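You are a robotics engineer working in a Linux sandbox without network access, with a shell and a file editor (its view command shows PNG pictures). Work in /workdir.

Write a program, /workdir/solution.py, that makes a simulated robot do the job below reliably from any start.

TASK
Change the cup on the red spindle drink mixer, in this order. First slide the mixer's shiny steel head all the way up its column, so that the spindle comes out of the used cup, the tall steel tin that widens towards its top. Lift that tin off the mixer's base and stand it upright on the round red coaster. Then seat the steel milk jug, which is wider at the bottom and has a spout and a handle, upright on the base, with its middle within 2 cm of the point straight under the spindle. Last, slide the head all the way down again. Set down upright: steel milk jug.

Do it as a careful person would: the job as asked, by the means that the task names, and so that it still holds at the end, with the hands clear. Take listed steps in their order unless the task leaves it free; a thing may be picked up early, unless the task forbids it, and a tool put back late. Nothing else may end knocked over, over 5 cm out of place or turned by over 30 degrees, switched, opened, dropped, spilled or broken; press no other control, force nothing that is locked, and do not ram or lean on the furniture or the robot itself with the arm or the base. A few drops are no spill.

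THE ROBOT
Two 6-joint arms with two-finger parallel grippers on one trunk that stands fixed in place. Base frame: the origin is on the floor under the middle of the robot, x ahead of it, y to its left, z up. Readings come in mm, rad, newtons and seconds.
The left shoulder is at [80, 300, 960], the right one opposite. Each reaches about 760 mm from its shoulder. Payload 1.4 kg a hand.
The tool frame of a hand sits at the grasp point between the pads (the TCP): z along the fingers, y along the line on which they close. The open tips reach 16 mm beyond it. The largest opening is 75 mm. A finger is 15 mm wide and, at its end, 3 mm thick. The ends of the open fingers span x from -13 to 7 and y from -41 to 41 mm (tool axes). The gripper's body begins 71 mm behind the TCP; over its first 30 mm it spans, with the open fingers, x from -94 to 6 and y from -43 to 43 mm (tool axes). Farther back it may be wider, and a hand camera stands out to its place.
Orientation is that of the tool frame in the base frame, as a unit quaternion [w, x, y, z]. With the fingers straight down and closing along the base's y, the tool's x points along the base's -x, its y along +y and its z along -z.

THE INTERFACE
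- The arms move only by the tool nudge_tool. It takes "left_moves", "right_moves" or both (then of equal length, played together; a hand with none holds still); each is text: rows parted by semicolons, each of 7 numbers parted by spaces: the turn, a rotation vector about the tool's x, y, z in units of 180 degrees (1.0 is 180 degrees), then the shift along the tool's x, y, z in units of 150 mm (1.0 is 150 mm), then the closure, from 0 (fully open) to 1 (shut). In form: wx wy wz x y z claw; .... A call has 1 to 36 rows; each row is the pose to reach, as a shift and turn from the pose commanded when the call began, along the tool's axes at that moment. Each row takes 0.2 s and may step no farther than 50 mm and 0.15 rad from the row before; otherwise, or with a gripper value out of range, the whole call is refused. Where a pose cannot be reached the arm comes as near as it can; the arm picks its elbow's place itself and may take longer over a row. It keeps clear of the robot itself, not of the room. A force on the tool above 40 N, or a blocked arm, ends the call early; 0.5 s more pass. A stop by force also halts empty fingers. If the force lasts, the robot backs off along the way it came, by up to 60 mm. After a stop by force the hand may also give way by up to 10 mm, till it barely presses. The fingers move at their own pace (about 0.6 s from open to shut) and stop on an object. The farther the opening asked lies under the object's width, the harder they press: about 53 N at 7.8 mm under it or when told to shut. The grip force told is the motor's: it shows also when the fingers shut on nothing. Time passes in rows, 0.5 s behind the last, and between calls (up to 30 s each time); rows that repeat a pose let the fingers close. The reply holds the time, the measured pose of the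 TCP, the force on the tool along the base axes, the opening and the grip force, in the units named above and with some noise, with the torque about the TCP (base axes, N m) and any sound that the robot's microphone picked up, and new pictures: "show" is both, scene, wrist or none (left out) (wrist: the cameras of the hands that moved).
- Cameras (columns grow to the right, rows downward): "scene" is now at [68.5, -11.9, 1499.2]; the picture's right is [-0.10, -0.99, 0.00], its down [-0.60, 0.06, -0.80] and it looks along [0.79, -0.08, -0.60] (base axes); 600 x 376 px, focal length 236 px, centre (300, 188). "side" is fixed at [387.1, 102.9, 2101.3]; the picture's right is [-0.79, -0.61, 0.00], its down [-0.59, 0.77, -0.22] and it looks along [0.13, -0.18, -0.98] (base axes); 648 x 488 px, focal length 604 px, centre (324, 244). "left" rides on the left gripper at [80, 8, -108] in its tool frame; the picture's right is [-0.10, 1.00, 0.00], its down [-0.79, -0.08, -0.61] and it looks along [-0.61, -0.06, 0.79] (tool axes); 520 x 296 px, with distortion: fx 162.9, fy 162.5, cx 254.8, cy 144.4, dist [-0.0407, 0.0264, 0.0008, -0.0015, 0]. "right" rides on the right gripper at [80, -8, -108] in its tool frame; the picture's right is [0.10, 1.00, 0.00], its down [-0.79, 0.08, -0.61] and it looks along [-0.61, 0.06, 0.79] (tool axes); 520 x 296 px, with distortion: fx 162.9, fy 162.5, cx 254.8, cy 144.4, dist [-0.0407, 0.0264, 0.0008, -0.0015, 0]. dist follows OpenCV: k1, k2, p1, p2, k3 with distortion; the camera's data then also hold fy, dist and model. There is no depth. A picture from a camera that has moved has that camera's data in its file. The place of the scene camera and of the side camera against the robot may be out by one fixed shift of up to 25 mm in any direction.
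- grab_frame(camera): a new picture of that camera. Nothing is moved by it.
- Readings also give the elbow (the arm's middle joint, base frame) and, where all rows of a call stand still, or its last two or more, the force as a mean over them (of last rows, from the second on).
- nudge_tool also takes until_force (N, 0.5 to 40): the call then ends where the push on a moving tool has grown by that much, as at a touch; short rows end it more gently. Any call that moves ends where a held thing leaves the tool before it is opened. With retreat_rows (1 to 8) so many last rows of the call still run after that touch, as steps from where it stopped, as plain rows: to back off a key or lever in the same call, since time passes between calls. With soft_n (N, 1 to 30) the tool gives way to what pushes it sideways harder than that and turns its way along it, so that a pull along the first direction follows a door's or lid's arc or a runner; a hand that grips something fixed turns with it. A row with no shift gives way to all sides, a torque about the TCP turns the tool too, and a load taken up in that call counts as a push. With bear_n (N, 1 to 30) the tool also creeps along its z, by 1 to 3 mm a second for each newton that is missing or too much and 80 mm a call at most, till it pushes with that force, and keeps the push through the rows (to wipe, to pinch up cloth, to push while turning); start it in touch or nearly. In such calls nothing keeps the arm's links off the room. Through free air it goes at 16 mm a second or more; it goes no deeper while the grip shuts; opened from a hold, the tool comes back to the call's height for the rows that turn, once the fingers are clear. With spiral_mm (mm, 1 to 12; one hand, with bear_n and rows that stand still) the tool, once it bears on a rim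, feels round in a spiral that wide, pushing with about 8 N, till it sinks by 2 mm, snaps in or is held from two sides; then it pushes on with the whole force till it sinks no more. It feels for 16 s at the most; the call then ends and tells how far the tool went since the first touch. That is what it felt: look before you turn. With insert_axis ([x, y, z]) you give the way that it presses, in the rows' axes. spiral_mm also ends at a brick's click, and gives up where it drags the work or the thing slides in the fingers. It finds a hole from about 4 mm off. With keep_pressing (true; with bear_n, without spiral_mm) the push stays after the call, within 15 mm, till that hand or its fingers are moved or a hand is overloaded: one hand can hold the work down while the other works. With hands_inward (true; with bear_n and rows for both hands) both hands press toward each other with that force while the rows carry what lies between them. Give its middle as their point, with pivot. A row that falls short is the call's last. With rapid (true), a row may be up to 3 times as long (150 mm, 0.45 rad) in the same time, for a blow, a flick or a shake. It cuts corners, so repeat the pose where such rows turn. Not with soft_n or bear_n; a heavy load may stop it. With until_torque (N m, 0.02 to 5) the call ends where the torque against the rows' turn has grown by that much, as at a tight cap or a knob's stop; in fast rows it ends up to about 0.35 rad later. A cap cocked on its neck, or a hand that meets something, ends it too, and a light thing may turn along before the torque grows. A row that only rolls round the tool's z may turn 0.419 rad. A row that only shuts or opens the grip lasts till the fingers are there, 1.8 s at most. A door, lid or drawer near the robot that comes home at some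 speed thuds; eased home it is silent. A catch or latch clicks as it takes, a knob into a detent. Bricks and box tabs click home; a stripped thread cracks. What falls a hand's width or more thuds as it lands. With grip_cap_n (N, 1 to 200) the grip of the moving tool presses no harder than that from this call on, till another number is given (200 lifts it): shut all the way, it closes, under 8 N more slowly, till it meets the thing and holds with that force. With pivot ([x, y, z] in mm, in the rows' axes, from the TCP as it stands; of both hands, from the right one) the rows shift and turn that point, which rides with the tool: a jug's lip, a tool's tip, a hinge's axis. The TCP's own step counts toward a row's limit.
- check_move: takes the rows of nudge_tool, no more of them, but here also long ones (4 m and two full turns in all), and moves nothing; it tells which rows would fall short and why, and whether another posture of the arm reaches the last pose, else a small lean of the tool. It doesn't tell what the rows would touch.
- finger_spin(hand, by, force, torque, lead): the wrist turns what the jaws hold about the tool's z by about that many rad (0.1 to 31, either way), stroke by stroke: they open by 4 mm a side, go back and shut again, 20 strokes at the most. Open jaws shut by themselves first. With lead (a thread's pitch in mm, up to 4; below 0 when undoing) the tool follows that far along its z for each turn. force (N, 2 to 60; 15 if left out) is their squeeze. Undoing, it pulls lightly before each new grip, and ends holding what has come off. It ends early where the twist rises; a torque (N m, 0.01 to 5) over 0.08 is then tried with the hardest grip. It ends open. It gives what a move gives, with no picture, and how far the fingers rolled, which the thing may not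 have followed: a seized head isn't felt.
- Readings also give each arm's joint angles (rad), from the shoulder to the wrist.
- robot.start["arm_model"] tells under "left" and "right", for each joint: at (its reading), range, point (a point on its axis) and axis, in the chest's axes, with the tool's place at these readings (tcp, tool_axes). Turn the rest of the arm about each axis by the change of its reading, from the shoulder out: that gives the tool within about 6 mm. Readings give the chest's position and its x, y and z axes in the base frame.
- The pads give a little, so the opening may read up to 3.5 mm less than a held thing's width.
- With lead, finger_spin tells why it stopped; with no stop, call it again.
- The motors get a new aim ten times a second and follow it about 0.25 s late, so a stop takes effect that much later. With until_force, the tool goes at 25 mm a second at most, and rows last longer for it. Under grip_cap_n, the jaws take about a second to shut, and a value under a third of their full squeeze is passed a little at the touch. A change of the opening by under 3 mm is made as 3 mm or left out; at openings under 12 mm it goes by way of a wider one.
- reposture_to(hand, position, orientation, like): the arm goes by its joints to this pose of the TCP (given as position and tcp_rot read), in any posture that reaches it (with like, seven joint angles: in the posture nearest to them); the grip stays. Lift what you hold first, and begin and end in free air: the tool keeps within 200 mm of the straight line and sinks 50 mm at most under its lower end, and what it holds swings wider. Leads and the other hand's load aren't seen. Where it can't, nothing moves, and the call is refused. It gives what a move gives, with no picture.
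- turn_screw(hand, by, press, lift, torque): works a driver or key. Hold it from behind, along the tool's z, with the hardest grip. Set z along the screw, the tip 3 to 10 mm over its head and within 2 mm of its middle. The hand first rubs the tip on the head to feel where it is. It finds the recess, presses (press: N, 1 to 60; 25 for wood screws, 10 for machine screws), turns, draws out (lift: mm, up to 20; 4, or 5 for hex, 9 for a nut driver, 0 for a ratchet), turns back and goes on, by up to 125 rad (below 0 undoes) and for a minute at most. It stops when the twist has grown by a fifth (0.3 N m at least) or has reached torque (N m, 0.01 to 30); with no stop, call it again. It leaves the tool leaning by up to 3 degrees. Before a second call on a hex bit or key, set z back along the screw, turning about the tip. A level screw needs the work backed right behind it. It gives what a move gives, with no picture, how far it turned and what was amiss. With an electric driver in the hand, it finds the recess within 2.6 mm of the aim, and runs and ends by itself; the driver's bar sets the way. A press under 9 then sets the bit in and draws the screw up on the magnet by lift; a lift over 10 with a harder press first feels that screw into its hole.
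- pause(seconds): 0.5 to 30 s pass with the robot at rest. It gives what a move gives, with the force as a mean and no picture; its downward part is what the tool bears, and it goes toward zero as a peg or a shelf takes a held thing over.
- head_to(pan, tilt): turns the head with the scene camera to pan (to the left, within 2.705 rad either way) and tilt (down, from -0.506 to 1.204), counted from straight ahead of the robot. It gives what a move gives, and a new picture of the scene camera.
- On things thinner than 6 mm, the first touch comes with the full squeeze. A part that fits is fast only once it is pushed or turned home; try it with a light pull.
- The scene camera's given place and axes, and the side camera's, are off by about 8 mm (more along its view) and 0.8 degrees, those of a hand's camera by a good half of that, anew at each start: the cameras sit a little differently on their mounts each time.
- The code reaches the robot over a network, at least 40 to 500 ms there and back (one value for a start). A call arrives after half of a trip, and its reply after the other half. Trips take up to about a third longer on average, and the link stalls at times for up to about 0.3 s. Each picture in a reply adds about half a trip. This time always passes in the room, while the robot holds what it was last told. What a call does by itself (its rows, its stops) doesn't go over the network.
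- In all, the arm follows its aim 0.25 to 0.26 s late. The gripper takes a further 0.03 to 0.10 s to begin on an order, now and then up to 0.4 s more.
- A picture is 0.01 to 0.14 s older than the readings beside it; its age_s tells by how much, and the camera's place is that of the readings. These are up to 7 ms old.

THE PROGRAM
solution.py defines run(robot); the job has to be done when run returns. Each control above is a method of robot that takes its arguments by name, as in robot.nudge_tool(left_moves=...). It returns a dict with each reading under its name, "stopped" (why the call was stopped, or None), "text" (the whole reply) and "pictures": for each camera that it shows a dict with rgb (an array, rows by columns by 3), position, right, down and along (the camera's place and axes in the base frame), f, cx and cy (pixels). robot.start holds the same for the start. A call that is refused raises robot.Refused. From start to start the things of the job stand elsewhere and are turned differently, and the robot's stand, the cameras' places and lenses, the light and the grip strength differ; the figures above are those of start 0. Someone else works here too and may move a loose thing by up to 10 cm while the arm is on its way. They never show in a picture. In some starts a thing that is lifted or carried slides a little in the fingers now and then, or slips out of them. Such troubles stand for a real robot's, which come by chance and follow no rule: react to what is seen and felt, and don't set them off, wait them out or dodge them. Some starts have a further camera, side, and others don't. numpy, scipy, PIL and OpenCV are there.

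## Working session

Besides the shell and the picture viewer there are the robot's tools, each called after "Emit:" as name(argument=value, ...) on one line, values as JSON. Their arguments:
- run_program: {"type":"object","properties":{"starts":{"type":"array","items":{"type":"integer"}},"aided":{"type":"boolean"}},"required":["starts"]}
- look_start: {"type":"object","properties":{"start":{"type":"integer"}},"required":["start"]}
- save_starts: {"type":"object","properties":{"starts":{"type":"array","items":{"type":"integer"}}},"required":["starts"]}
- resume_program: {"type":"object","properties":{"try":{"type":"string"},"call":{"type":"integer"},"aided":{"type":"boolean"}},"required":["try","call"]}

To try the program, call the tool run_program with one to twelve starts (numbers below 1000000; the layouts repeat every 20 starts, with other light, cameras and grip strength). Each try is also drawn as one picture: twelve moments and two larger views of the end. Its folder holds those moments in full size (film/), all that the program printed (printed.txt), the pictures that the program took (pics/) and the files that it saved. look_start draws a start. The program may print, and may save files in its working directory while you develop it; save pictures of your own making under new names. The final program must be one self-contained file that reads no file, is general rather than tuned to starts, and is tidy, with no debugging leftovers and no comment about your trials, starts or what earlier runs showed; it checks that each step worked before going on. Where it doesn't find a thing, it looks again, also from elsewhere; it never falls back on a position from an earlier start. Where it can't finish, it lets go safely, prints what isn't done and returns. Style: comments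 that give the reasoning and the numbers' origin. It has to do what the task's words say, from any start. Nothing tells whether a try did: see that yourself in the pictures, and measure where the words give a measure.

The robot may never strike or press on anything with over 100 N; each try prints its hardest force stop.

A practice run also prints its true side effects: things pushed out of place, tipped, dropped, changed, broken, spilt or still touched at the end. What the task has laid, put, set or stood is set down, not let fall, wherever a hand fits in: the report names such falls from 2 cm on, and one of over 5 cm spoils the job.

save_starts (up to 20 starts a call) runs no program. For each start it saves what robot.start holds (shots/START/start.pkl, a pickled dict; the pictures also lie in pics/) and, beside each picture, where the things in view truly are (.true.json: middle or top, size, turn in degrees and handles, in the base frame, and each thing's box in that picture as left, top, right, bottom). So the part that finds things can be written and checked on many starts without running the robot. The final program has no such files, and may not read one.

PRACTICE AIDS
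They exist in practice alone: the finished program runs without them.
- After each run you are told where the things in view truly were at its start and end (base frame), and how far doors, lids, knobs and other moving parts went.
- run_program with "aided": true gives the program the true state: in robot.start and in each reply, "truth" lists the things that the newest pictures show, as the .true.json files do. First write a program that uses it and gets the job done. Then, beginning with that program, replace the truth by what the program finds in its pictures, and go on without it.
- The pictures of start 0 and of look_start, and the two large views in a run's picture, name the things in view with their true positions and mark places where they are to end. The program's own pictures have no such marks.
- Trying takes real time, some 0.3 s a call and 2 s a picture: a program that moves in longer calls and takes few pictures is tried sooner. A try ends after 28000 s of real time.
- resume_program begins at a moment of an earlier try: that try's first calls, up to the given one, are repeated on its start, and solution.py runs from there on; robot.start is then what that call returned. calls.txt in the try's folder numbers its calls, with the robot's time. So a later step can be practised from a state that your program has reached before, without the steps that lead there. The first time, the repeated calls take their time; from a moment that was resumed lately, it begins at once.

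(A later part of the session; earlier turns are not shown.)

```bash
cd /workdir; cat src/40_arm* src/50_bench*
```

```text
class Trouble(Exception):
    """A step did not work; the text says what was seen or felt."""


class Link:
    """The robot's controls, and the newest readings that came back."""

    def __init__(self, robot):
        self.robot = robot
        self.readings = dict(robot.start)

    def call(self, control, **arguments):
        try:
            reply = getattr(self.robot, control)(**arguments)
        except self.robot.Refused as refusal:
            raise Trouble(f"{control} was refused: {refusal}") from None
        self.readings.update(reply)
        return reply

    def picture(self, camera):
        return self.robot.grab_frame(camera=camera)["pictures"][camera]


class Chain:
    """Kinematics of one arm, in the poses that its readings give."""

    JOINTS = [0, 1, 3, 4, 5, 6]  # the third reading belongs to no joint
    STIFFNESS = np.array([80, 80, 80, 10, 10, 10]) * 1000.0  # N mm/rad, from lag against load

    def __init__(self, model, chest):
        self.rest = np.array(model["at"])[self.JOINTS]
        self.low, self.high = np.array(model["range"])[self.JOINTS].T
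        self.points = np.array(model["point"])[self.JOINTS] + chest
        self.axes = unit(np.array(model["axis"])[self.JOINTS])
        self.tcp = np.array(model["tcp"]) + chest
        self.tool = Rotation.from_matrix(np.array(model["tool_axes"]).T).as_matrix()

    def forward(self, q):
        """Place and axes of the tool, and the Jacobian (shift above turn)."""
        rot, shift, points, axes = np.eye(3), np.zeros(3), [], []
        for point, axis, joint in zip(self.points, self.axes, turn(self.axes * (q - self.rest)[:, None])):
            points.append(rot @ point + shift)
            axes.append(rot @ axis)
            shift = shift + rot @ (point - joint @ point)
            rot = rot @ joint
        tcp = rot @ self.tcp + shift
        return tcp, rot @ self.tool, np.vstack([np.cross(axes, tcp - points).T, np.transpose(axes)])

    def inverse(self, place, axes, q):
        """Joint angles near q for a pose, and by how many mm they miss it."""
        weights = np.array([1, 1, 1, 200, 200, 200])  # a turn counts as at a lever of 200 mm
        for _ in range(40):
            tcp, tool, jacobian = self.forward(q)
            miss = np.r_[place - tcp, turn_between(tool, axes)] * weights
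            if np.linalg.norm(miss) < 0.1:
                break
            jacobian = jacobian * weights[:, None]
            step = np.linalg.solve(jacobian.T @ jacobian + 100 * np.eye(6), jacobian.T @ miss)
            q = np.clip(q + step * min(1, 0.3 / (np.abs(step).max() + 1e-9)), self.low, self.high)
        return q, float(np.linalg.norm(miss))

    def leading(self, place, axes, force, q):
        """The command under which the soft joints rest at this pose and give this force."""
        if not np.any(force):
            return place, axes
        q, _ = self.inverse(place, axes, q)
        tcp, tool, jacobian = self.forward(q)
        ahead, turned, _ = self.forward(q + jacobian[:3].T @ force / self.STIFFNESS)
        return place + ahead - tcp, turned @ tool.T @ axes


class Arm:
    """One arm. It takes and gives poses as the bench has them: the readings, set right by its camera.

    The readings are out by up to 6 degrees, taken as a bend at the wrist,
    and by a shift. Both change with the posture, so each look renews them.
    """

    WRIST = np.array([-44.0, 0.0, -240.0])  # the wrist's pitch joint in tool axes
    STRETCH = 516.0  # upper arm and forearm
    WIDEST = 75.0
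    CRUISE = 1110.0  # at this height the fingers pass 40 mm over the tin on the base

    def __init__(self, link, name):
        self.link, self.name = link, name
        self.side = 1 if name == "left" else -1
        self.chain = Chain(link.readings["arm_model"][name], np.array(link.readings["chest position"]))
        self.shoulder = self.chain.points[0]
        self.parking = np.array([300.0, 380 * self.side, self.CRUISE])
        self.bend, self.shift = np.zeros(3), np.zeros(3)
        self.sighted = False
        self.command = self.read()
        self.trim = np.zeros(6)
        self.claw = 0.0
        self.load = 0.0

    def reading(self, what):
        return self.link.readings[f"{self.name}_{what}"]

    def joints(self):
        return np.array(self.reading("joint angles"))[Chain.JOINTS]

    def read(self):
        w, *xyz = self.reading("tcp_rot")
        return np.array(self.reading("position"), float), Rotation.from_quat([*xyz, w]).as_matrix()

    def swing(self, wrist):
        """The arm's own axes: the base's, turned with the shoulder."""
        return spin(bearing(wrist - self.shoulder))

    def bent(self, place, axes, sign):
        wrist = place + axes @ self.WRIST
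        axes = turn(sign * self.swing(wrist) @ self.bend) @ axes
        return wrist - axes @ self.WRIST, axes

    def pose(self):
        place, axes = self.bent(*self.read(), 1)
        return place - self.shift, axes

    def as_read(self, place, axes):
        return self.bent(place + self.shift, axes, -1)

    def extension(self, place, axes):
        """For poses as read: from the shoulder's joint to the wrist's, and the sine of the wrist's turn aside.

        The lengths are those of the arm model.
        """
        knuckle = place + axes @ np.array([-44.0, 0.0, -166.0]) - self.shoulder
        across = unit(np.cross(UP, knuckle))
        aside = (axes[..., 2] * across).sum(-1, keepdims=True)
        wrist = knuckle - 74 * unit(axes[..., 2] - aside * across) - 20 * np.cross(across, UP) - 41 * UP
        return wrist, aside[..., 0]

    def reaches(self, place, axes, spare=12):
        """Whether poses (any number) are in reach, with some mm to spare and the wrist 40 degrees aside at most."""
        wrist, aside = self.extension(*self.as_read(place, axes))
        return (np.linalg.norm(wrist, axis=-1) < self.STRETCH - spare) & (np.abs(aside) < np.sin(np.radians(40)))

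    def play(self, commands):
        """One call through these commanded poses."""
        place, axes = self.command
        rows = []
        for p, a in commands:
            # A row out of reach would end the call and leave the commanded pose unknown.
            wrist, _ = self.extension(p, a)
            p = p - max(np.linalg.norm(wrist) - self.STRETCH + 3, 0) * unit(wrist)
            rows.append(np.r_[axes.T @ turn_between(axes, a) / np.pi, axes.T @ (p - place) / 150, self.claw])
        text = ";".join(" ".join(f"{v:.5f}" for v in row) for row in rows)
        reply = self.link.call("nudge_tool", **{f"{self.name}_moves": text})
        self.command = p, a
        if reply["stopped"] or "out of reach" in reply["text"]:
            self.command, self.trim = self.read(), np.zeros(6)
            raise Trouble(f"the {self.name} arm was stopped: {reply['stopped'] or 'out of reach'}")

    def aim(self, place, axes):
        """The command for a pose, allowing for the load and the lag last seen."""
        place, axes = self.chain.leading(*self.as_read(place, axes), self.load * UP, self.joints())
        return place + self.trim[:3], turn(self.trim[3:]) @ axes

    def glide(self, commands, speed):
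        """Straight on from command to command at a speed in mm/s, then a row at rest."""
        rows, (p0, a0) = [], self.command
        for p1, a1 in commands:
            w = turn_between(a0, a1)
            # A row takes 0.2 s; turns go at 1 rad for each 300 mm.
            n = int(max(np.linalg.norm(p1 - p0), 300 * np.linalg.norm(w)) / (0.2 * speed)) + 1
            rows += [(p0 + f * (p1 - p0), turn(f * w) @ a0) for f in np.arange(1, n + 1) / n]
            p0, a0 = p1, a1
        rows.append((p0, a0))
        for k in range(0, len(rows), 36):
            self.play(rows[k:k + 36])

    def move(self, *poses, speed=160, within=None):
        """Go through poses; with within (mm), take up the joints' lag at the last."""
        self.glide([self.aim(*pose) for pose in poses], speed)
        if within is None:
            return
        for tries_left in range(4, -1, -1):
            place, axes = self.pose()
            miss = np.r_[poses[-1][0] - place, turn_between(axes, poses[-1][1])]
            off = np.linalg.norm(miss[:3])
            # Friction leaves the hand up to 25 mm off; what a few trims don't mend is an obstacle.
            if off > within + (8, 12, 16, 24, 32)[tries_left]:
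                raise Trouble(f"the {self.name} hand is held up {off:.0f} mm from its aim")
            if not tries_left or (off < within and np.linalg.norm(miss[3:]) < 0.02):
                return
            limit = np.array([25, 25, 25, 0.1, 0.1, 0.1])
            self.trim = np.clip(self.trim + miss, -limit, limit)
            self.glide([self.aim(*poses[-1])], 60)

    def travel(self, *poses, **options):
        """A long move; the lag of the last one says nothing about it."""
        self.trim = np.zeros(6)
        self.move(*poses, **options)

    def park(self):
        """Beside the trunk, out of the head's view."""
        self.spread(self.WIDEST)
        self.travel((self.parking, attitude(20 * self.side, 55)))

    def face(self, place, yaw):
        """A look at a place from before and above, as near as shows the mixer's whole base."""
        for back in range(170, 330, 10):
            pose = (place - back * heading(yaw)) * (1, 1, 0) + self.CRUISE * UP, attitude(yaw, 50)
            if self.reaches(*pose):
                break
        self.spread(self.WIDEST)
        self.travel(pose)
        return self.look()

    def relax(self):
        """Command the pose that the hand has, so that it presses on nothing."""
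        self.load, self.trim = 0.0, np.zeros(6)
        self.glide([self.read()], 100)

    def spread(self, opening):
        """The fingers go to this opening with the next move."""
        self.claw = max(1 - opening / self.WIDEST, 0)

    def grip(self, opening):
        """Open or shut at rest; gives the opening that results."""
        self.spread(opening)
        try:
            self.play([self.command] * 4)
        except Trouble:
            # A thing that settles between the pads can be taken for one that has left them.
            self.play([self.command] * 4)
        return self.reading("opening")

    def look(self, holding=None):
        """A picture from the hand. The room's plumb and level edges in it tell the hand's bend.

        Holding gives points round a held thing, in tool axes, whose edges must not count in that.
        """
        view = View(self.link.picture(self.name))
        place, axes = self.read()
        # The hand hides part of its own picture: two wedge fingers and the body behind them.
        gap = self.reading("opening") / 2
        parts = [grid((-94, 8), (-55, 55), (-130, -60))]
        for side in (-1, 1):
            parts.append(np.vstack([grid((-13, 7), (side * gap, side * (gap + 3)), (16,)),
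                                    grid((-88, 7), (side * gap, side * (gap + 28)), (-60,))]))
        view = view.without(*[place + part @ axes.T for part in parts])
        room = view if holding is None else view.without(place + holding @ axes.T)
        wrist = place + axes @ self.WRIST
        swing = self.swing(wrist)
        found = room.room_turn(-(self.bend + np.radians(grid(*[span(6, 2)] * 3))) @ swing.T)
        if found is not None and np.linalg.norm(found) < np.radians(12):
            self.bend = -swing.T @ found
        bend = turn(swing @ self.bend)
        view.eye, view.axes = wrist + bend @ (view.eye - wrist) - self.shift, view.axes @ bend.T
        return view

    def correct(self, view, shift):
        """Things showed this far from where the bench has them: that is the arm's own error."""
        self.shift, self.sighted = self.shift + shift, True
        view.eye = view.eye - shift

    def hulls(self):
        """Points round the shut hand, its camera's stalk, the wrist and the forearm."""
        place, axes = self.pose()
        cube, body = grid(*[(-45, 45)] * 3), grid((-94, 10), (-45, 45), (-71, -130))
        fingers = np.vstack([grid((-13, 7), (-8, 8), (16,)), body])
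        stalk = grid((0, 100), 8 * self.side + np.array([-12, 12]), (-100, -130))
        wrist = np.vstack([body, self.WRIST + cube])
        forearm = np.vstack([place + axes @ self.WRIST + cube, self.reading("elbow") + cube])
        return [place + part @ axes.T for part in (fingers, stalk, wrist)] + [forearm]


COUNTER = 900.0  # the bench's frame has the counter here; each camera is shifted to agree
MIXER, HEAD, COASTER = Mixer("mixer"), Head("mixer's head"), Coaster("coaster")
TIN = Vessel("tin", foot=30, rim=43, height=130, weight=1.3)
JUG = Jug("jug", foot=43.5, rim=34, height=110, weight=2.0)
GOALS = {TIN: COASTER, JUG: MIXER}
BASE_HEIGHT = -Mixer.BASE[2][0]


class Relief:
    """How high things stand over the counter, on a grid of 5 mm."""

    ORIGIN, CELL, SIZE = np.array([100.0, -700.0]), 5.0, (200, 280)

    def __init__(self, edge):
        self.edge = edge
        self.top = np.zeros(self.SIZE, np.float32)
        self.points = grid(*map(range, self.SIZE)).reshape(*self.SIZE, 2) * self.CELL + self.ORIGIN
        self._grown = {}

    def near(self, place, radius):
        return flat(self.points - place[:2]) <= radius

    def box(self, place, yaw, xs, ys):
        x, y = np.moveaxis((self.points - place[:2]) @ spin(yaw)[:2, :2], -1, 0)
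        return (x >= xs[0]) & (x <= xs[1]) & (y >= ys[0]) & (y <= ys[1])

    def add(self, cells, height):
        self.top = np.maximum(self.top, np.float32(height) * cells)

    def highest(self, places, radius):
        """The greatest height within a radius of each place."""
        n = int(round(radius / self.CELL))
        if n not in self._grown:
            self._grown[n] = cv2.dilate(self.top, cv2.getStructuringElement(cv2.MORPH_ELLIPSE, (2 * n + 1,) * 2))
        cells = np.clip(np.round((places[:, :2] - self.ORIGIN) / self.CELL), 0, np.subtract(self.SIZE, 1))
        return self._grown[n][tuple(cells.astype(int).T)]

    def on_counter(self, places, margin):
        return places[:, 0] > self.edge + margin


class Bench:
    """Where the things of the job are, and how to find them in a picture."""

    SEARCHED = grid(np.arange(390, 900, 6), span(540, 6), [COUNTER])  # all that the arms can reach
    # A thing in plain view scores 0.3 to 0.5, the best of the clutter about 0.2, a given empty place under 0.1.
    CLEAR, LIKELY, FAINT = 0.26, 0.18, 0.12

    def __init__(self):
        self.place, self.yaw = {}, dict.fromkeys((MIXER, HEAD, COASTER, TIN, JUG), 0.0)
        self.edge = None
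        self.doubt = 3

    def head_lift(self):
        return round(self.place[HEAD][2] - self.place[MIXER][2])

    def set_lift(self, lift):
        """Pictures tell the head's lift within 10 mm; near an end of its travel it is taken to be there."""
        end = 0.0 if lift < Head.TRAVEL / 2 else Head.TRAVEL
        self.place[HEAD] = self.place[MIXER] + (end if abs(lift - end) < 15 else lift) * UP

    def at_goal(self, vessel):
        """The tin has to stand wholly on the coaster. The jug may be 20 mm off, less the camera's doubt.

        The jug has two middles, its body's and that with the handle: both count.
        """
        off = self.place[vessel] - self.place[GOALS[vessel]]
        if vessel is TIN:
            return flat(off) < Coaster.RADIUS - TIN.foot
        return max(flat(off), flat(off + Jug.MIDDLE * heading(self.yaw[JUG]))) < 20 - self.doubt

    def from_seat(self, places):
        return (places - self.place[MIXER]) @ spin(self.yaw[MIXER])

    def over_base(self, places):
        x, y, _ = np.moveaxis(self.from_seat(places), -1, 0)
        return (x > Mixer.BASE[0][0]) & (x < Mixer.BASE[0][1]) & (np.abs(y) < Mixer.BASE[1][1])

    def grounded(self, thing, places):
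        """The places at the height where the thing would rest there."""
        rise = np.where(self.over_base(places), BASE_HEIGHT, 0.0)
        if thing is COASTER:
            rise = rise + Coaster.THICK
        elif COASTER in self.place:
            rise = rise + Coaster.THICK * (flat(places - self.place[COASTER]) < Coaster.RADIUS)
        return places * (1, 1, 0) + (COUNTER + rise[..., None]) * UP

    def hull(self, vessel):
        return self.place[vessel] + vessel.hull() @ spin(self.yaw[vessel]).T

    def without_vessels(self, view):
        """To look for the coaster in: the vessels mirror its red, and one may stand on it."""
        return view.without(*[self.hull(vessel) for vessel in (TIN, JUG) if vessel in self.place])

    def find_mixer(self, view):
        """Place, yaw and score of the mixer; its height is left free, as that shows the camera's own."""
        guesses = grid(np.arange(400, 950, 10), span(600, 10), [COUNTER + BASE_HEIGHT], span(60, 15))
        # Points on the base's corners and the column, which a vessel on the seat hides only in part.
        probes = np.array([(-55, -55, 0), (-55, 55, 0), (20, -65, 0), (20, 65, 0), (80, 0, 150), (80, 0, 200)])
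        pixels = view.project(guesses[:, None, :3] + probes @ spin(guesses[:, 3]).swapaxes(1, 2))
        guesses = guesses[view.sample(view.redness(), pixels).mean(1) > 0.45]
        if not len(guesses):
            return None, 0.0, 0.0
        rough, _ = search(lambda x, blur: MIXER.fit(view, x[:, :3], spin(x[:, 3]), blur), guesses, (4, 4, 0, 2), 2)
        axes = sight_axes(view, rough[:3] + 60 * UP)
        x, score = search(lambda x, blur: MIXER.fit(view, rough[:3] + x[:, :3] @ axes, spin(x[:, 3]), blur),
                          grid(span(64, 8), span(12, 4), span(12, 4), rough[3] + span(4, 4)), (4, 2, 2, 1), 1)
        return rough[:3] + x[:3] @ axes, x[3], score

    def find_edge(self, view):
        """The counter's front: the first long edge across the picture, coming from the mixer."""
        seat = self.place[MIXER]
        xs = seat[0] - np.arange(100, 400, 2)
        lines = grid(xs, seat[1] + np.arange(0, 600, 10), [COUNTER]).reshape(len(xs), -1, 3)
        match, _ = view.match(lines, heading(90.0))
        found = np.flatnonzero(match.mean(1) > 0.4)
        return xs[found[0]] if len(found) else xs[0]

    def find_lift(self, view):
        """How far up the head is, and the score of that."""
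        seat, turned = self.place[MIXER], spin(self.yaw[MIXER])
        x, score = search(lambda x, blur: HEAD.fit(view, seat + x, turned, blur),
                          grid([0], span(3, 3), np.arange(-6, Head.TRAVEL + 9, 3)), (0, 1, 2), 1)
        return x[2], score

    def find(self, view, thing, around=None, radius=0):
        """Place, yaw and score of a loose thing: within a radius of a place, or anywhere."""
        places = self.SEARCHED
        if around is not None:
            step = min(radius / 4, 5)
            places = around + grid(span(radius, step), span(radius, step), [0])
        x, y, _ = self.from_seat(places).T
        places = self.grounded(thing, places[(np.abs(y) > 100) | (x < (-100 if thing is COASTER else 45)) | (x > 160)])
        if thing is COASTER:
            view = self.without_vessels(view)
            red = view.sample(view.redness(), view.project(places[:, None] + 35 * heading(np.arange(0, 360, 30))))
            places = places[red.mean(1) > 0.15]
        else:
            other = TIN if thing is JUG else JUG
            if other in self.place:
                places = places[flat(places - self.place[other]) > TIN.foot + JUG.foot - 10]
        if not len(places):
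            return None, 0.0, 0.0
        shape = JUG.body if thing is JUG else thing
        place, score = search(lambda x, blur: shape.fit(view, x, np.eye(3), blur), places, (2, 2, 0))
        if thing is not JUG:
            return place, 0.0, score
        x, score = search(lambda x, blur: JUG.fit(view, x[:, :3], spin(x[:, 3]), blur),
                          np.r_[place, 0] + grid(span(3, 3), span(3, 3), [0], np.arange(-180, 180, 6)), (2, 2, 0, 4), 0.7)
        return x[:3], x[3], score

    def displacement(self, view, things, doubt):
        """How far from their places things show in a picture (one shift for all), and the score there.

        Doubt is the spread to expect, in mm: along the line of sight, across it, and up.
        """
        first = things[0]
        axes = sight_axes(view, self.place[first] + (Head.BAR if first is HEAD else 60 * UP))
        if first is COASTER:
            view = self.without_vessels(view)

        def fit(x, blur):
            return sum(t.fit(view, self.place[t] + x @ axes, spin(self.yaw[t]), blur) for t in things)

        guesses = grid(*[span(2.5 * d, step) for d, step in zip(doubt, (8, 4, 4))])
        x, _ = search(lambda x, blur: fit(x, blur) - 0.01 * ((x / doubt) ** 2).sum(1), guesses, (3, 2, 2))
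        return x @ axes, fit(x[None], 0)[0]

    def overhead(self):
        """Points up the raised spindle and head, and the radius at each: agitator, shaft, handle."""
        z = Head.TIP + np.arange(0, 250, 10)
        radii = np.select([z < Head.TIP + 25, z < Head.PROFILE[0][1]], [Head.AGITATOR, 4], 6 - Head.BAR[0])
        return self.place[MIXER] + (z[:, None] + Head.TRAVEL) * UP, radii

    def relief(self, without):
        relief = Relief(self.edge)
        seat, yaw = self.place[MIXER], self.yaw[MIXER]
        # The back of the counter, from the column on, is where the bar's other things stand; some are
        # glass and hardly show. So all of it counts as a tumbler high, save where the job's things are.
        back = relief.box(seat, yaw, (70, 900), (-900, 900))
        back &= ~relief.box(seat, yaw, (0, Mixer.COLUMN[0][0]), Mixer.BASE[1])
        for thing in (COASTER, TIN, JUG):
            back &= ~relief.near(self.place[thing], 70)
        relief.add(back, 90)
        relief.add(relief.box(seat, yaw, *Mixer.BASE[:2]), BASE_HEIGHT)
        relief.add(relief.box(seat, yaw, *Mixer.COLUMN[:2]), 600)
        relief.add(relief.near(self.place[COASTER], Coaster.RADIUS), Coaster.THICK)
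        for vessel in (TIN, JUG):
            if vessel is not without:
                cells = relief.near(self.place[vessel], vessel.reach)
                if vessel is JUG:
                    cells |= relief.box(self.place[JUG], self.yaw[JUG], (-45, Jug.HANDLE[:, 0].max()), (-14, 14))
                relief.add(cells, vessel.height + self.place[vessel][2] - COUNTER)
        return relief
```

```bash
cd /workdir; cat src/60_plan* src/70_lookout*
```

```text
class Grasp:
    """A pinch on a vessel's rim: both vessels are too wide for the jaws.

    The fingers point along the wall, on its left (side 1) or right (-1),
    one inside and one outside. Offset and axes give the tool against the
    vessel's foot while the hand points straight ahead.
    """

    OPENING = 28.0
    # For each pitch of the fingers, how readily the pinch lets go: shallow ones reach farther, but hold less wall.
    RISKS = {45: 1.0, 35: 1.05, 25: 1.2, 20: 2.0, 17: 4.0}
    # The shut hand, as faces (normal in tool axes with y unsigned, distance): the tips,
    # under side and top, the fingers' slanting backs and sides, and the body's sides.
    FACES = np.array([(0, 0, 1, 16), (1, 0, 0, 7), (-1, 0, 0, 94),
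                      (-0.73, 0, 0.68, 20), (0, 0.96, 0.29, 7.5), (0, 1, 0, 35)])

    def __init__(self, arm, vessel, side, pitch):
        self.arm, self.vessel, self.side, self.pitch = arm, vessel, side, pitch
        self.risk = self.RISKS[pitch]
        self.cost = 900 * (self.risk - 1) + 60 * (side != arm.side)  # like all costs, in mm of way
        # A flat finger can lie along as much of the round wall as bulges by 4.6 mm; the steeper, the deeper it gets.
        slope = np.tan(np.radians(pitch))
        depth = self.depth = min(np.sqrt(8 * 4.6 * vessel.rim) * slope, 26)
        slant = np.arctan2(vessel.rim - vessel.foot, vessel.height)
        self.axes = turn([-side * slant, 0, 0]) @ attitude(0, pitch)
        # The pads press on a triangle of wall. Its middle, a third of the way back from the tip,
        # has to lie where the wall runs along the fingers, or they squeeze the vessel away.
        tip = np.array([depth / slope / 3, side * (vessel.radius(vessel.height - depth / 2) - 4),
                        vessel.height - depth])
        self.offset = tip - self.axes @ np.array([5.0, 0.0, 16.0])
        self.handle = None

    def pose(self, foot, yaw, back=0.0, up=0.0):
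        turned = spin(yaw)
        return foot + turned @ (self.offset + np.array([-back, 0, up])), turned @ self.axes

    def foot(self):
        """Where the vessel's foot is by the hand's pose, and the hand's yaw."""
        place, axes = self.arm.pose()
        turned = axes @ self.axes.T
        return place - turned @ self.offset, bearing(turned[:, 0])

    def handle_cost(self, handle):
        """For the jug's handle at an angle from the hand's yaw: the fingers must miss it and the spout."""
        apart = np.abs(wrap(handle - 90 * self.side))
        cost = np.where((apart >= 42) & (apart <= 120), 2 * np.abs(apart - 85) + 1000 * (apart < 50), np.inf)
        return cost if self.vessel is JUG else np.zeros_like(cost)

    def usual_hang(self, handle):
        """How the vessel gives in the pinch: a shift (mm), a lean aside and ahead, and its yaw (degrees).

        The jug's wall narrows upwards, so the pads squeeze its foot forward and its handle round to them.
        """
        return np.array([2, 0, -2, 0, -4, handle + 5 * self.side] if self.vessel is JUG else [0] * 6, float)

    def hanging(self, hangs):
        """For each hang: the foot's shift and the vessel's axes."""
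        pinch = np.array([0, self.side * self.vessel.rim, self.vessel.height - 8])
        lean = turn(np.radians(hangs[:, 3:] * (1, 1, 0)))
        return pinch + hangs[:, :3] - lean @ pinch, lean @ spin(hangs[:, 5])

    def placed(self, hangs):
        """For each hang: the vessel's foot and axes on the bench, by the hand's pose."""
        shift, axes = self.hanging(hangs)
        place, tool = self.arm.pose()
        turned = tool @ self.axes.T
        return place + (shift - self.offset) @ turned.T, turned @ axes

    def holding(self, hang):
        """This grasp as it is with the vessel hanging so; its height then goes by the foot's low edge."""
        (shift,), (axes,) = self.hanging(hang[None])
        held = copy.copy(self)
        held.offset = self.offset - shift + self.vessel.foot * flat(axes[:, 2]) * UP
        held.handle = hang[5] if self.vessel is JUG else None
        return held

    def aim(self, goal, yaw):
        """Where the foot is to stand. The jug's two middles go to either side of the spindle; across
        that line there is room for 5 mm toward the hand, which keeps the fingers off the agitator."""
        if self.handle is None:
            return goal + 0 * heading(yaw)
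        across = 5 * self.side * np.sign(heading(self.handle)[0])
        return goal + spin(yaw + self.handle) @ (-Jug.MIDDLE / 2, across, 0)

    def parts(self, back=0.0, up=0.0):
        """The hand's low parts as balls against the vessel's foot: its camera, stalk and fingers."""
        balls = [((80, 8 * self.arm.side, -108), 26), ((40, 0, -120), 26), ((-15, 0, -55), 30), ((-5, 0, 0), 15)]
        return [(self.offset + np.array([-back, 0, up]) + self.axes @ c - r * UP, r) for c, r in balls]

    def spindle_cost(self, bench, feet, yaws, opening):
        """Grows as the hand nears the raised spindle. The faces overstate the fingers by about 5 mm,
        and the soft arm gives way to a brush of 12 more."""
        place, axes = self.pose(feet, yaws)
        points, radii = bench.overhead()
        near = flat(place - points[0]) < 200
        local = (points - place[near, None]) @ axes[near]
        local[..., 1] = np.abs(local[..., 1]) - opening / 2
        gap = np.full(len(feet), np.inf)
        gap[near] = ((local @ self.FACES[:, :3].T - self.FACES[:, 3]).max(-1) - radii).min(-1)
        return np.where(gap > -17, np.maximum(6 - gap, 0) ** 2 / 10, np.inf)


class Ways:
    """Where a grasp can take its vessel: a lattice of places on the counter and yaws of the hand.

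    The vessel is carried low, so that it stays upright if it slips: each
    state has the least lift that clears what stands there, and lift costs.
    """

    STEP = 15
    YAWS = np.arange(-60, 61, 10)
    MARGIN = 18  # the arm's lag, and the doubt in where things stand
    HOVER = 20

    def __init__(self, grasp, bench, spare):
        self.grasp, self.bench = grasp, bench
        vessel, relief, seat = grasp.vessel, bench.relief(without=grasp.vessel), bench.place[MIXER]
        xs, ys = (np.arange(low + (at - low) % self.STEP, high, self.STEP)
                  for low, high, at in ((380, 790, seat[0]), (-450, 460, seat[1])))
        self.shape = len(xs), len(ys), len(self.YAWS)
        states = grid(xs, ys, self.YAWS)
        self.feet, self.yaws = states * (1, 1, 0) + COUNTER * UP, states[:, 2]
        turned = spin(self.yaws)

        def needed(parts):
            tops = [relief.highest(self.feet + turned @ low, r + self.MARGIN) for low, r in parts]
            return np.max([np.where(top > 0, top - low[2], -np.inf) for top, (low, _) in zip(tops, parts)], 0)

        body = [(z * UP, max(vessel.radius(z), vessel.radius(z + 45))) for z in (0, 45, 90)]
        if grasp.handle is not None:
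            body.append((63 * heading(grasp.handle) + 30 * UP, 12))
        hand, body = needed(grasp.parts()), needed(body)
        under = flat(self.feet - seat) < vessel.reach + Head.AGITATOR + self.MARGIN + 1.5 * self.STEP
        self.lift = np.maximum(np.maximum(hand, body), 0) + np.where(under, self.low_hover(vessel), self.HOVER)
        lifted = self.feet + self.lift[:, None] * UP
        # 10 mm more leave room for the command, which leads by the load.
        self.open = grasp.arm.reaches(*grasp.pose(lifted + 10 * UP, self.yaws), spare)
        self.open &= ~under | (self.lift <= BASE_HEIGHT + self.low_hover(vessel) + 1)
        cost = self.lift / self.HOVER + grasp.spindle_cost(bench, lifted, self.yaws, 6)
        cost += relief.highest(self.feet, vessel.reach + 2 * self.MARGIN) > self.lift
        cost += 20 * ~relief.on_counter(self.feet, 20)
        self.open &= np.isfinite(cost)
        cost *= grasp.risk

        self.awkward = 0.1 * (self.yaws - bearing(self.feet - grasp.arm.shoulder)) ** 2
        self.hand_fits = self.open & (np.maximum(hand, needed(grasp.parts(60, 30))) < -5)
        self.may_stand = self.hand_fits & (body < 0) & relief.on_counter(self.feet, vessel.foot + 15)
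        self.may_stand &= relief.highest(self.feet, vessel.foot + 2 * self.MARGIN) == 0  # the foot may swing out

        index = np.arange(len(states)).reshape(self.shape)
        padded = np.pad(np.where(self.open.reshape(self.shape), index, -1), 1, constant_values=-1)
        starts, ends, costs = [], [], []
        for step in grid(*[(-1, 0, 1)] * 3).astype(int):
            end = padded[tuple(slice(1 + s, 1 + s + n) for s, n in zip(step, self.shape))].ravel()
            start = np.flatnonzero(self.open & (end >= 0) & step.any())
            starts.append(start)
            ends.append(end[start])
            costs.append(np.linalg.norm(step * (self.STEP, self.STEP, 10)) * (cost[start] + cost[end[start]]) / 2)
        self.edges = [np.concatenate(part) for part in (costs, starts, ends)]

    @staticmethod
    def low_hover(vessel):
        """Under the raised spindle: a third of the gap between it and the rim."""
        return (Head.TIP + Head.TRAVEL - vessel.height) / 3

    def ends(self, places):
        """The states in which the hand can come and go at a place (or one for each yaw), and what that costs."""
        yaws = self.YAWS.astype(float)
        places = np.broadcast_to(places, (len(yaws), 3))
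        states = np.argmin(flat(self.feet - places[:, None]), 1) + np.arange(len(yaws))
        cost = self.awkward[states] + 50 * self.grasp.spindle_cost(self.bench, places, yaws, Grasp.OPENING)
        fits = self.hand_fits[states] & np.isfinite(cost)
        return states[fits], cost[fits]

    def nearest(self, place, yaw):
        """The open state next to a pose, or None if that is over two steps away."""
        off = np.where(self.open, np.hypot(flat(self.feet - place), self.yaws - yaw), np.inf)
        return np.argmin(off) if off.min() < 2 * self.STEP else None

    def costs(self, starts, before=0.0):
        """The least cost to each state from any of the starts, with what was spent before them; and the state it comes from."""
        n = len(self.feet)  # one more node, from which all starts are reached
        entries = np.broadcast_to(before + 1, len(starts)), np.full(len(starts), n), starts
        costs, *nodes = map(np.concatenate, zip(self.edges, entries))
        costs, previous = dijkstra(coo_matrix((costs, nodes), shape=(n + 1, n + 1)), indices=n, return_predecessors=True)
        return costs[:n], previous

    def path(self, start, end):
        """From one (foot, yaw) to over another. Each state is as high as its neighbours need."""
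        first, last = self.nearest(*start), self.nearest(*end)
        if first is None or last is None:
            raise Trouble("an end of the way is out of reach")
        states, previous = [last], self.costs([first])[1]
        while states[0] != first:
            if previous[states[0]] < 0:
                raise Trouble("the way is barred")
            states.insert(0, previous[states[0]])
        lifts = [self.lift[states[max(k - 1, 0):k + 2]].max() for k in range(len(states))]
        way = [start] + [(self.feet[s], self.yaws[s]) for s in states[1:-1]] + [end]
        return [(foot * (1, 1, 0) + (COUNTER + lift) * UP, yaw)
                for (foot, yaw), lift in zip(way, lifts * 2)]


def plan_transfer(arms, bench, vessel):
    """The best next carry as (grasp, yaw, stop, yaw at the end); stop is None if it ends at the goal.

    Where no arm can do it well in one, the vessel is stood at a stop or two and taken anew.
    """
    place, goal, spare, stop_cost, yaws = bench.place[vessel], bench.place[GOALS[vessel]], 12, 1500, len(Ways.YAWS)
    choices = []
    for grasp in [Grasp(arm, vessel, side, pitch) for arm in arms for side in (1, -1) for pitch in Grasp.RISKS]:
        ways, loaded = Ways(grasp, bench, spare), grasp.holding(grasp.usual_hang(0))
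        loaded.handle = None
        choices.append((grasp, ways, Ways(loaded, bench, spare) if vessel is JUG else ways))
    # What the rest costs from a stop at each place, for each direction of the handle: in one carry, then in two.
    handles = np.arange(0, 360, 10)
    onward = np.full((len(ways.feet) // yaws, len(handles)), np.inf)
    for _ in range(2):
        rest, starts = onward.min(1).repeat(yaws), []
        for grasp, ways, loaded in choices:
            after = np.where(ways.may_stand, rest + ways.awkward, np.inf)
            ends, cost = loaded.ends(goal)
            after[ends] = cost
            ends = np.flatnonzero(np.isfinite(after))
            to_go = loaded.costs(ends, after[ends])[0]
            cost = np.where(ways.may_stand, to_go + stop_cost + grasp.cost + ways.awkward, np.inf).reshape(-1, yaws, 1)
            onward = np.minimum(onward, (cost + grasp.handle_cost(handles - Ways.YAWS[:, None])).min(1))
            for start, first in zip(*ways.ends(place)):
                first += grasp.cost + grasp.handle_cost(bench.yaw[vessel] - ways.yaws[start])
                starts.append((first + to_go[start], first, grasp, ways, ways.yaws[start]))
    # So far the handle took no room. The starts that look best are now worked out with it.
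    best = (np.inf,)
    for guess, first, grasp, ways, yaw in sorted(starts, key=lambda start: start[0]):
        if guess > best[0] + 1000 or np.isinf(first):
            continue
        hang = grasp.usual_hang(wrap(bench.yaw[vessel] - yaw))
        if vessel is JUG:
            ways = Ways(grasp.holding(hang), bench, spare)
        start = ways.nearest(place, yaw)
        if start is None:
            continue
        cost = ways.costs([start], first)[0]
        options = [(cost[end] + last, grasp, yaw, None, ways.yaws[end])
                   for end, last in zip(*ways.ends(ways.grasp.aim(goal, Ways.YAWS)))]
        turned = np.round((hang[5] + ways.yaws) / 10).astype(int) % len(handles)
        cost = np.where(ways.may_stand, cost + ways.awkward + onward[np.arange(len(cost)) // yaws, turned], np.inf)
        end = np.argmin(cost)
        best = min(best, *options, (cost[end], grasp, yaw, ways.feet[end], ways.yaws[end]), key=lambda option: option[0])
    if not np.isfinite(best[0]):
        raise Trouble(f"no arm has a clear way for the {vessel.name}")
    return best[1:]


class Lookout:
    """Keeps the bench up to date with the head's camera, and sets the hands right by it."""

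    GAZES = (0.0, 0.68), (-0.4, 0.75), (0.4, 0.75)  # pan and tilt; the first shows the raised head too
    MOVED = 15  # the head's camera places things within 8 mm

    def __init__(self, link, arms, bench):
        self.link, self.arms, self.bench = link, arms, bench
        self.errors = {}

    def scene(self, gaze):
        """The head's picture, levelled by the room's edges and shifted to agree on the mixer; None without it."""
        bench = self.bench
        view = View(self.link.call("head_to", pan=gaze[0], tilt=gaze[1])["pictures"]["scene"])
        if gaze in self.errors:
            level, shift = self.errors[gaze]
            view.axes = view.axes @ level
        else:
            found = view.room_turn(np.radians(grid(*[span(2, 2)] * 3)))
            level = np.eye(3) if found is None else turn(found)
            view.axes = view.axes @ level
            if MIXER in bench.place:
                shift, score = bench.displacement(view, [MIXER], (8, 6, 6))
            else:
                seat, yaw, score = bench.find_mixer(view)
            if score < 0.2:
                return None
            if MIXER not in bench.place:
                shift = (seat[2] - COUNTER - BASE_HEIGHT) * UP
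                bench.place[MIXER] = seat - shift
                bench.yaw[MIXER] = bench.yaw[HEAD] = yaw
            self.errors[gaze] = level, shift
        view.eye = view.eye - shift
        return view

    def views(self):
        """Pictures from more and more places: the head's gazes, then each hand's."""
        for gaze in self.GAZES:
            view = self.scene(gaze)
            if view is not None:
                yield view
        if MIXER in self.bench.place:
            for arm in self.arms:
                for y in (250, 0):
                    yield arm.face(np.array([self.bench.place[MIXER][0] - 80, y * arm.side, COUNTER]), 0)
                arm.park()

    def spot(self, view, thing, radius=None):
        """Whether the view shows the thing: still in its place, or clearly in another, which is then noted."""
        bench = self.bench
        known, stayed = bench.place.get(thing), 0.0
        if known is not None:
            place, _, score = bench.find(view, thing, known, 12)
            stayed = score if score and flat(place - known) <= self.MOVED else 0.0
        place, yaw, score = bench.find(view, thing, known, radius) if radius else bench.find(view, thing)
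        if score > max(Bench.CLEAR, stayed + 0.05) and (known is None or flat(place - known) > self.MOVED):
            bench.place[thing], bench.yaw[thing] = place, yaw
            return True
        # The tin hides most of the coaster that it stands on.
        covered = thing is COASTER and known is not None and flat(bench.place.get(TIN, 0) - known) < Coaster.RADIUS
        return stayed > Bench.FAINT or covered

    def survey(self):
        """Find all the things of the job. The arms are parked."""
        bench, missing, seen = self.bench, [HEAD, TIN, JUG, COASTER], []
        for view in self.views():
            seen.append(view)
            if bench.edge is None:
                bench.edge = bench.find_edge(view)
            if HEAD in missing:
                lift, score = bench.find_lift(view)
                if score > 0.08:
                    bench.set_lift(lift)
                    missing.remove(HEAD)
            missing = [thing for thing in missing if thing is HEAD or not self.spot(view, thing)]
            if not missing:
                return
        if not seen or HEAD in missing:
            raise Trouble("no picture shows the mixer with its head")
        # Where no picture shows a thing clearly, the best of them has to do; a closer look comes before any grasp.
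        for thing in missing:
            place, yaw, score = max((bench.find(view, thing) for view in seen), key=lambda found: found[2])
            if score < Bench.LIKELY:
                raise Trouble(f"no picture shows the {thing.name}")
            bench.place[thing], bench.yaw[thing] = place, yaw

    def watch(self, arm, held):
        """With a vessel in hand: whether another loose thing has been moved."""
        view = self.scene(self.GAZES[0])
        if view is None:
            return False
        view = view.without(*arm.hulls(), self.bench.hull(held))
        things = [thing for thing in (TIN, JUG, COASTER) if thing is not held]
        before = [self.bench.place[thing] for thing in things]
        for thing in things:
            self.spot(view, thing, 110)
        return any(flat(self.bench.place[thing] - place) > 0 for thing, place in zip(things, before))

    def align(self, arm, view, things, doubt):
        """Set an arm right by things that its picture shows. Doubt is as in Bench.displacement."""
        bench, thing = self.bench, things[0]
        shift, score = bench.displacement(view, things, doubt)
        gone = score < Bench.FAINT
        if thing not in (MIXER, HEAD):
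            place, _, elsewhere = bench.find(view, thing, bench.place[thing], 110)
            gone = gone or (elsewhere > score + 0.05 and flat(place - shift - bench.place[thing]) > self.MOVED)
            if gone:
                del bench.place[thing]
        if gone:
            raise Trouble(f"the {arm.name} hand's camera doesn't show the {thing.name} where it stood")
        arm.correct(view, shift)

    def align_held(self, arm, vessel, foot, axes):
        """Set an arm right by the vessel that it holds: the head's camera sees that and the goal alike."""
        view = self.scene(self.GAZES[0])
        if view is None:
            return
        view, doubt = view.without(*arm.hulls()), np.array([6, 5, 3])
        shift, score = search(lambda x, blur: vessel.fit(view, foot + x, axes, blur) - 0.01 * ((x / doubt) ** 2).sum(1),
                              grid(span(15, 3), span(12, 3), [0]), (2, 2, 1), blur=0.7, starts=3)
        if score > 0.04:  # the hand hides half of it or more
            arm.shift = arm.shift - shift

    def sight(self, arm, thing, yaw):
        """Face a thing and set the arm right by it; for one on the mixer's base, by the mixer."""
        bench = self.bench
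        view = arm.face(bench.place[thing], yaw)
        # Unsighted, the arm and the head's camera disagree by up to 40 mm; from posture to posture, by 10.
        doubt = (10, 8, 7) if arm.sighted else (16, 16, 14)
        if bench.over_base(bench.place[thing]):
            self.align(arm, view, [MIXER], doubt)
            for vessel in (TIN, JUG):
                if bench.over_base(bench.place[vessel]):
                    self.refine(view, vessel)
            return
        if thing is JUG:
            # The head's camera is too far off to tell the handle from the spout.
            bench.yaw[JUG] = bench.find(view, JUG, bench.place[JUG], 30)[1]
        self.align(arm, view, [thing], doubt)

    def refine(self, view, vessel):
        """Take a vessel's place from a hand's picture."""
        bench = self.bench
        expected = bench.place.pop(vessel)
        place, yaw, score = bench.find(view, vessel, expected, 45)
        if score < Bench.FAINT or (score < Bench.LIKELY and flat(place - expected) > self.MOVED):
            raise Trouble(f"the hand's camera doesn't show the {vessel.name} where it should stand")
        bench.place[vessel], bench.yaw[vessel] = place, yaw
```

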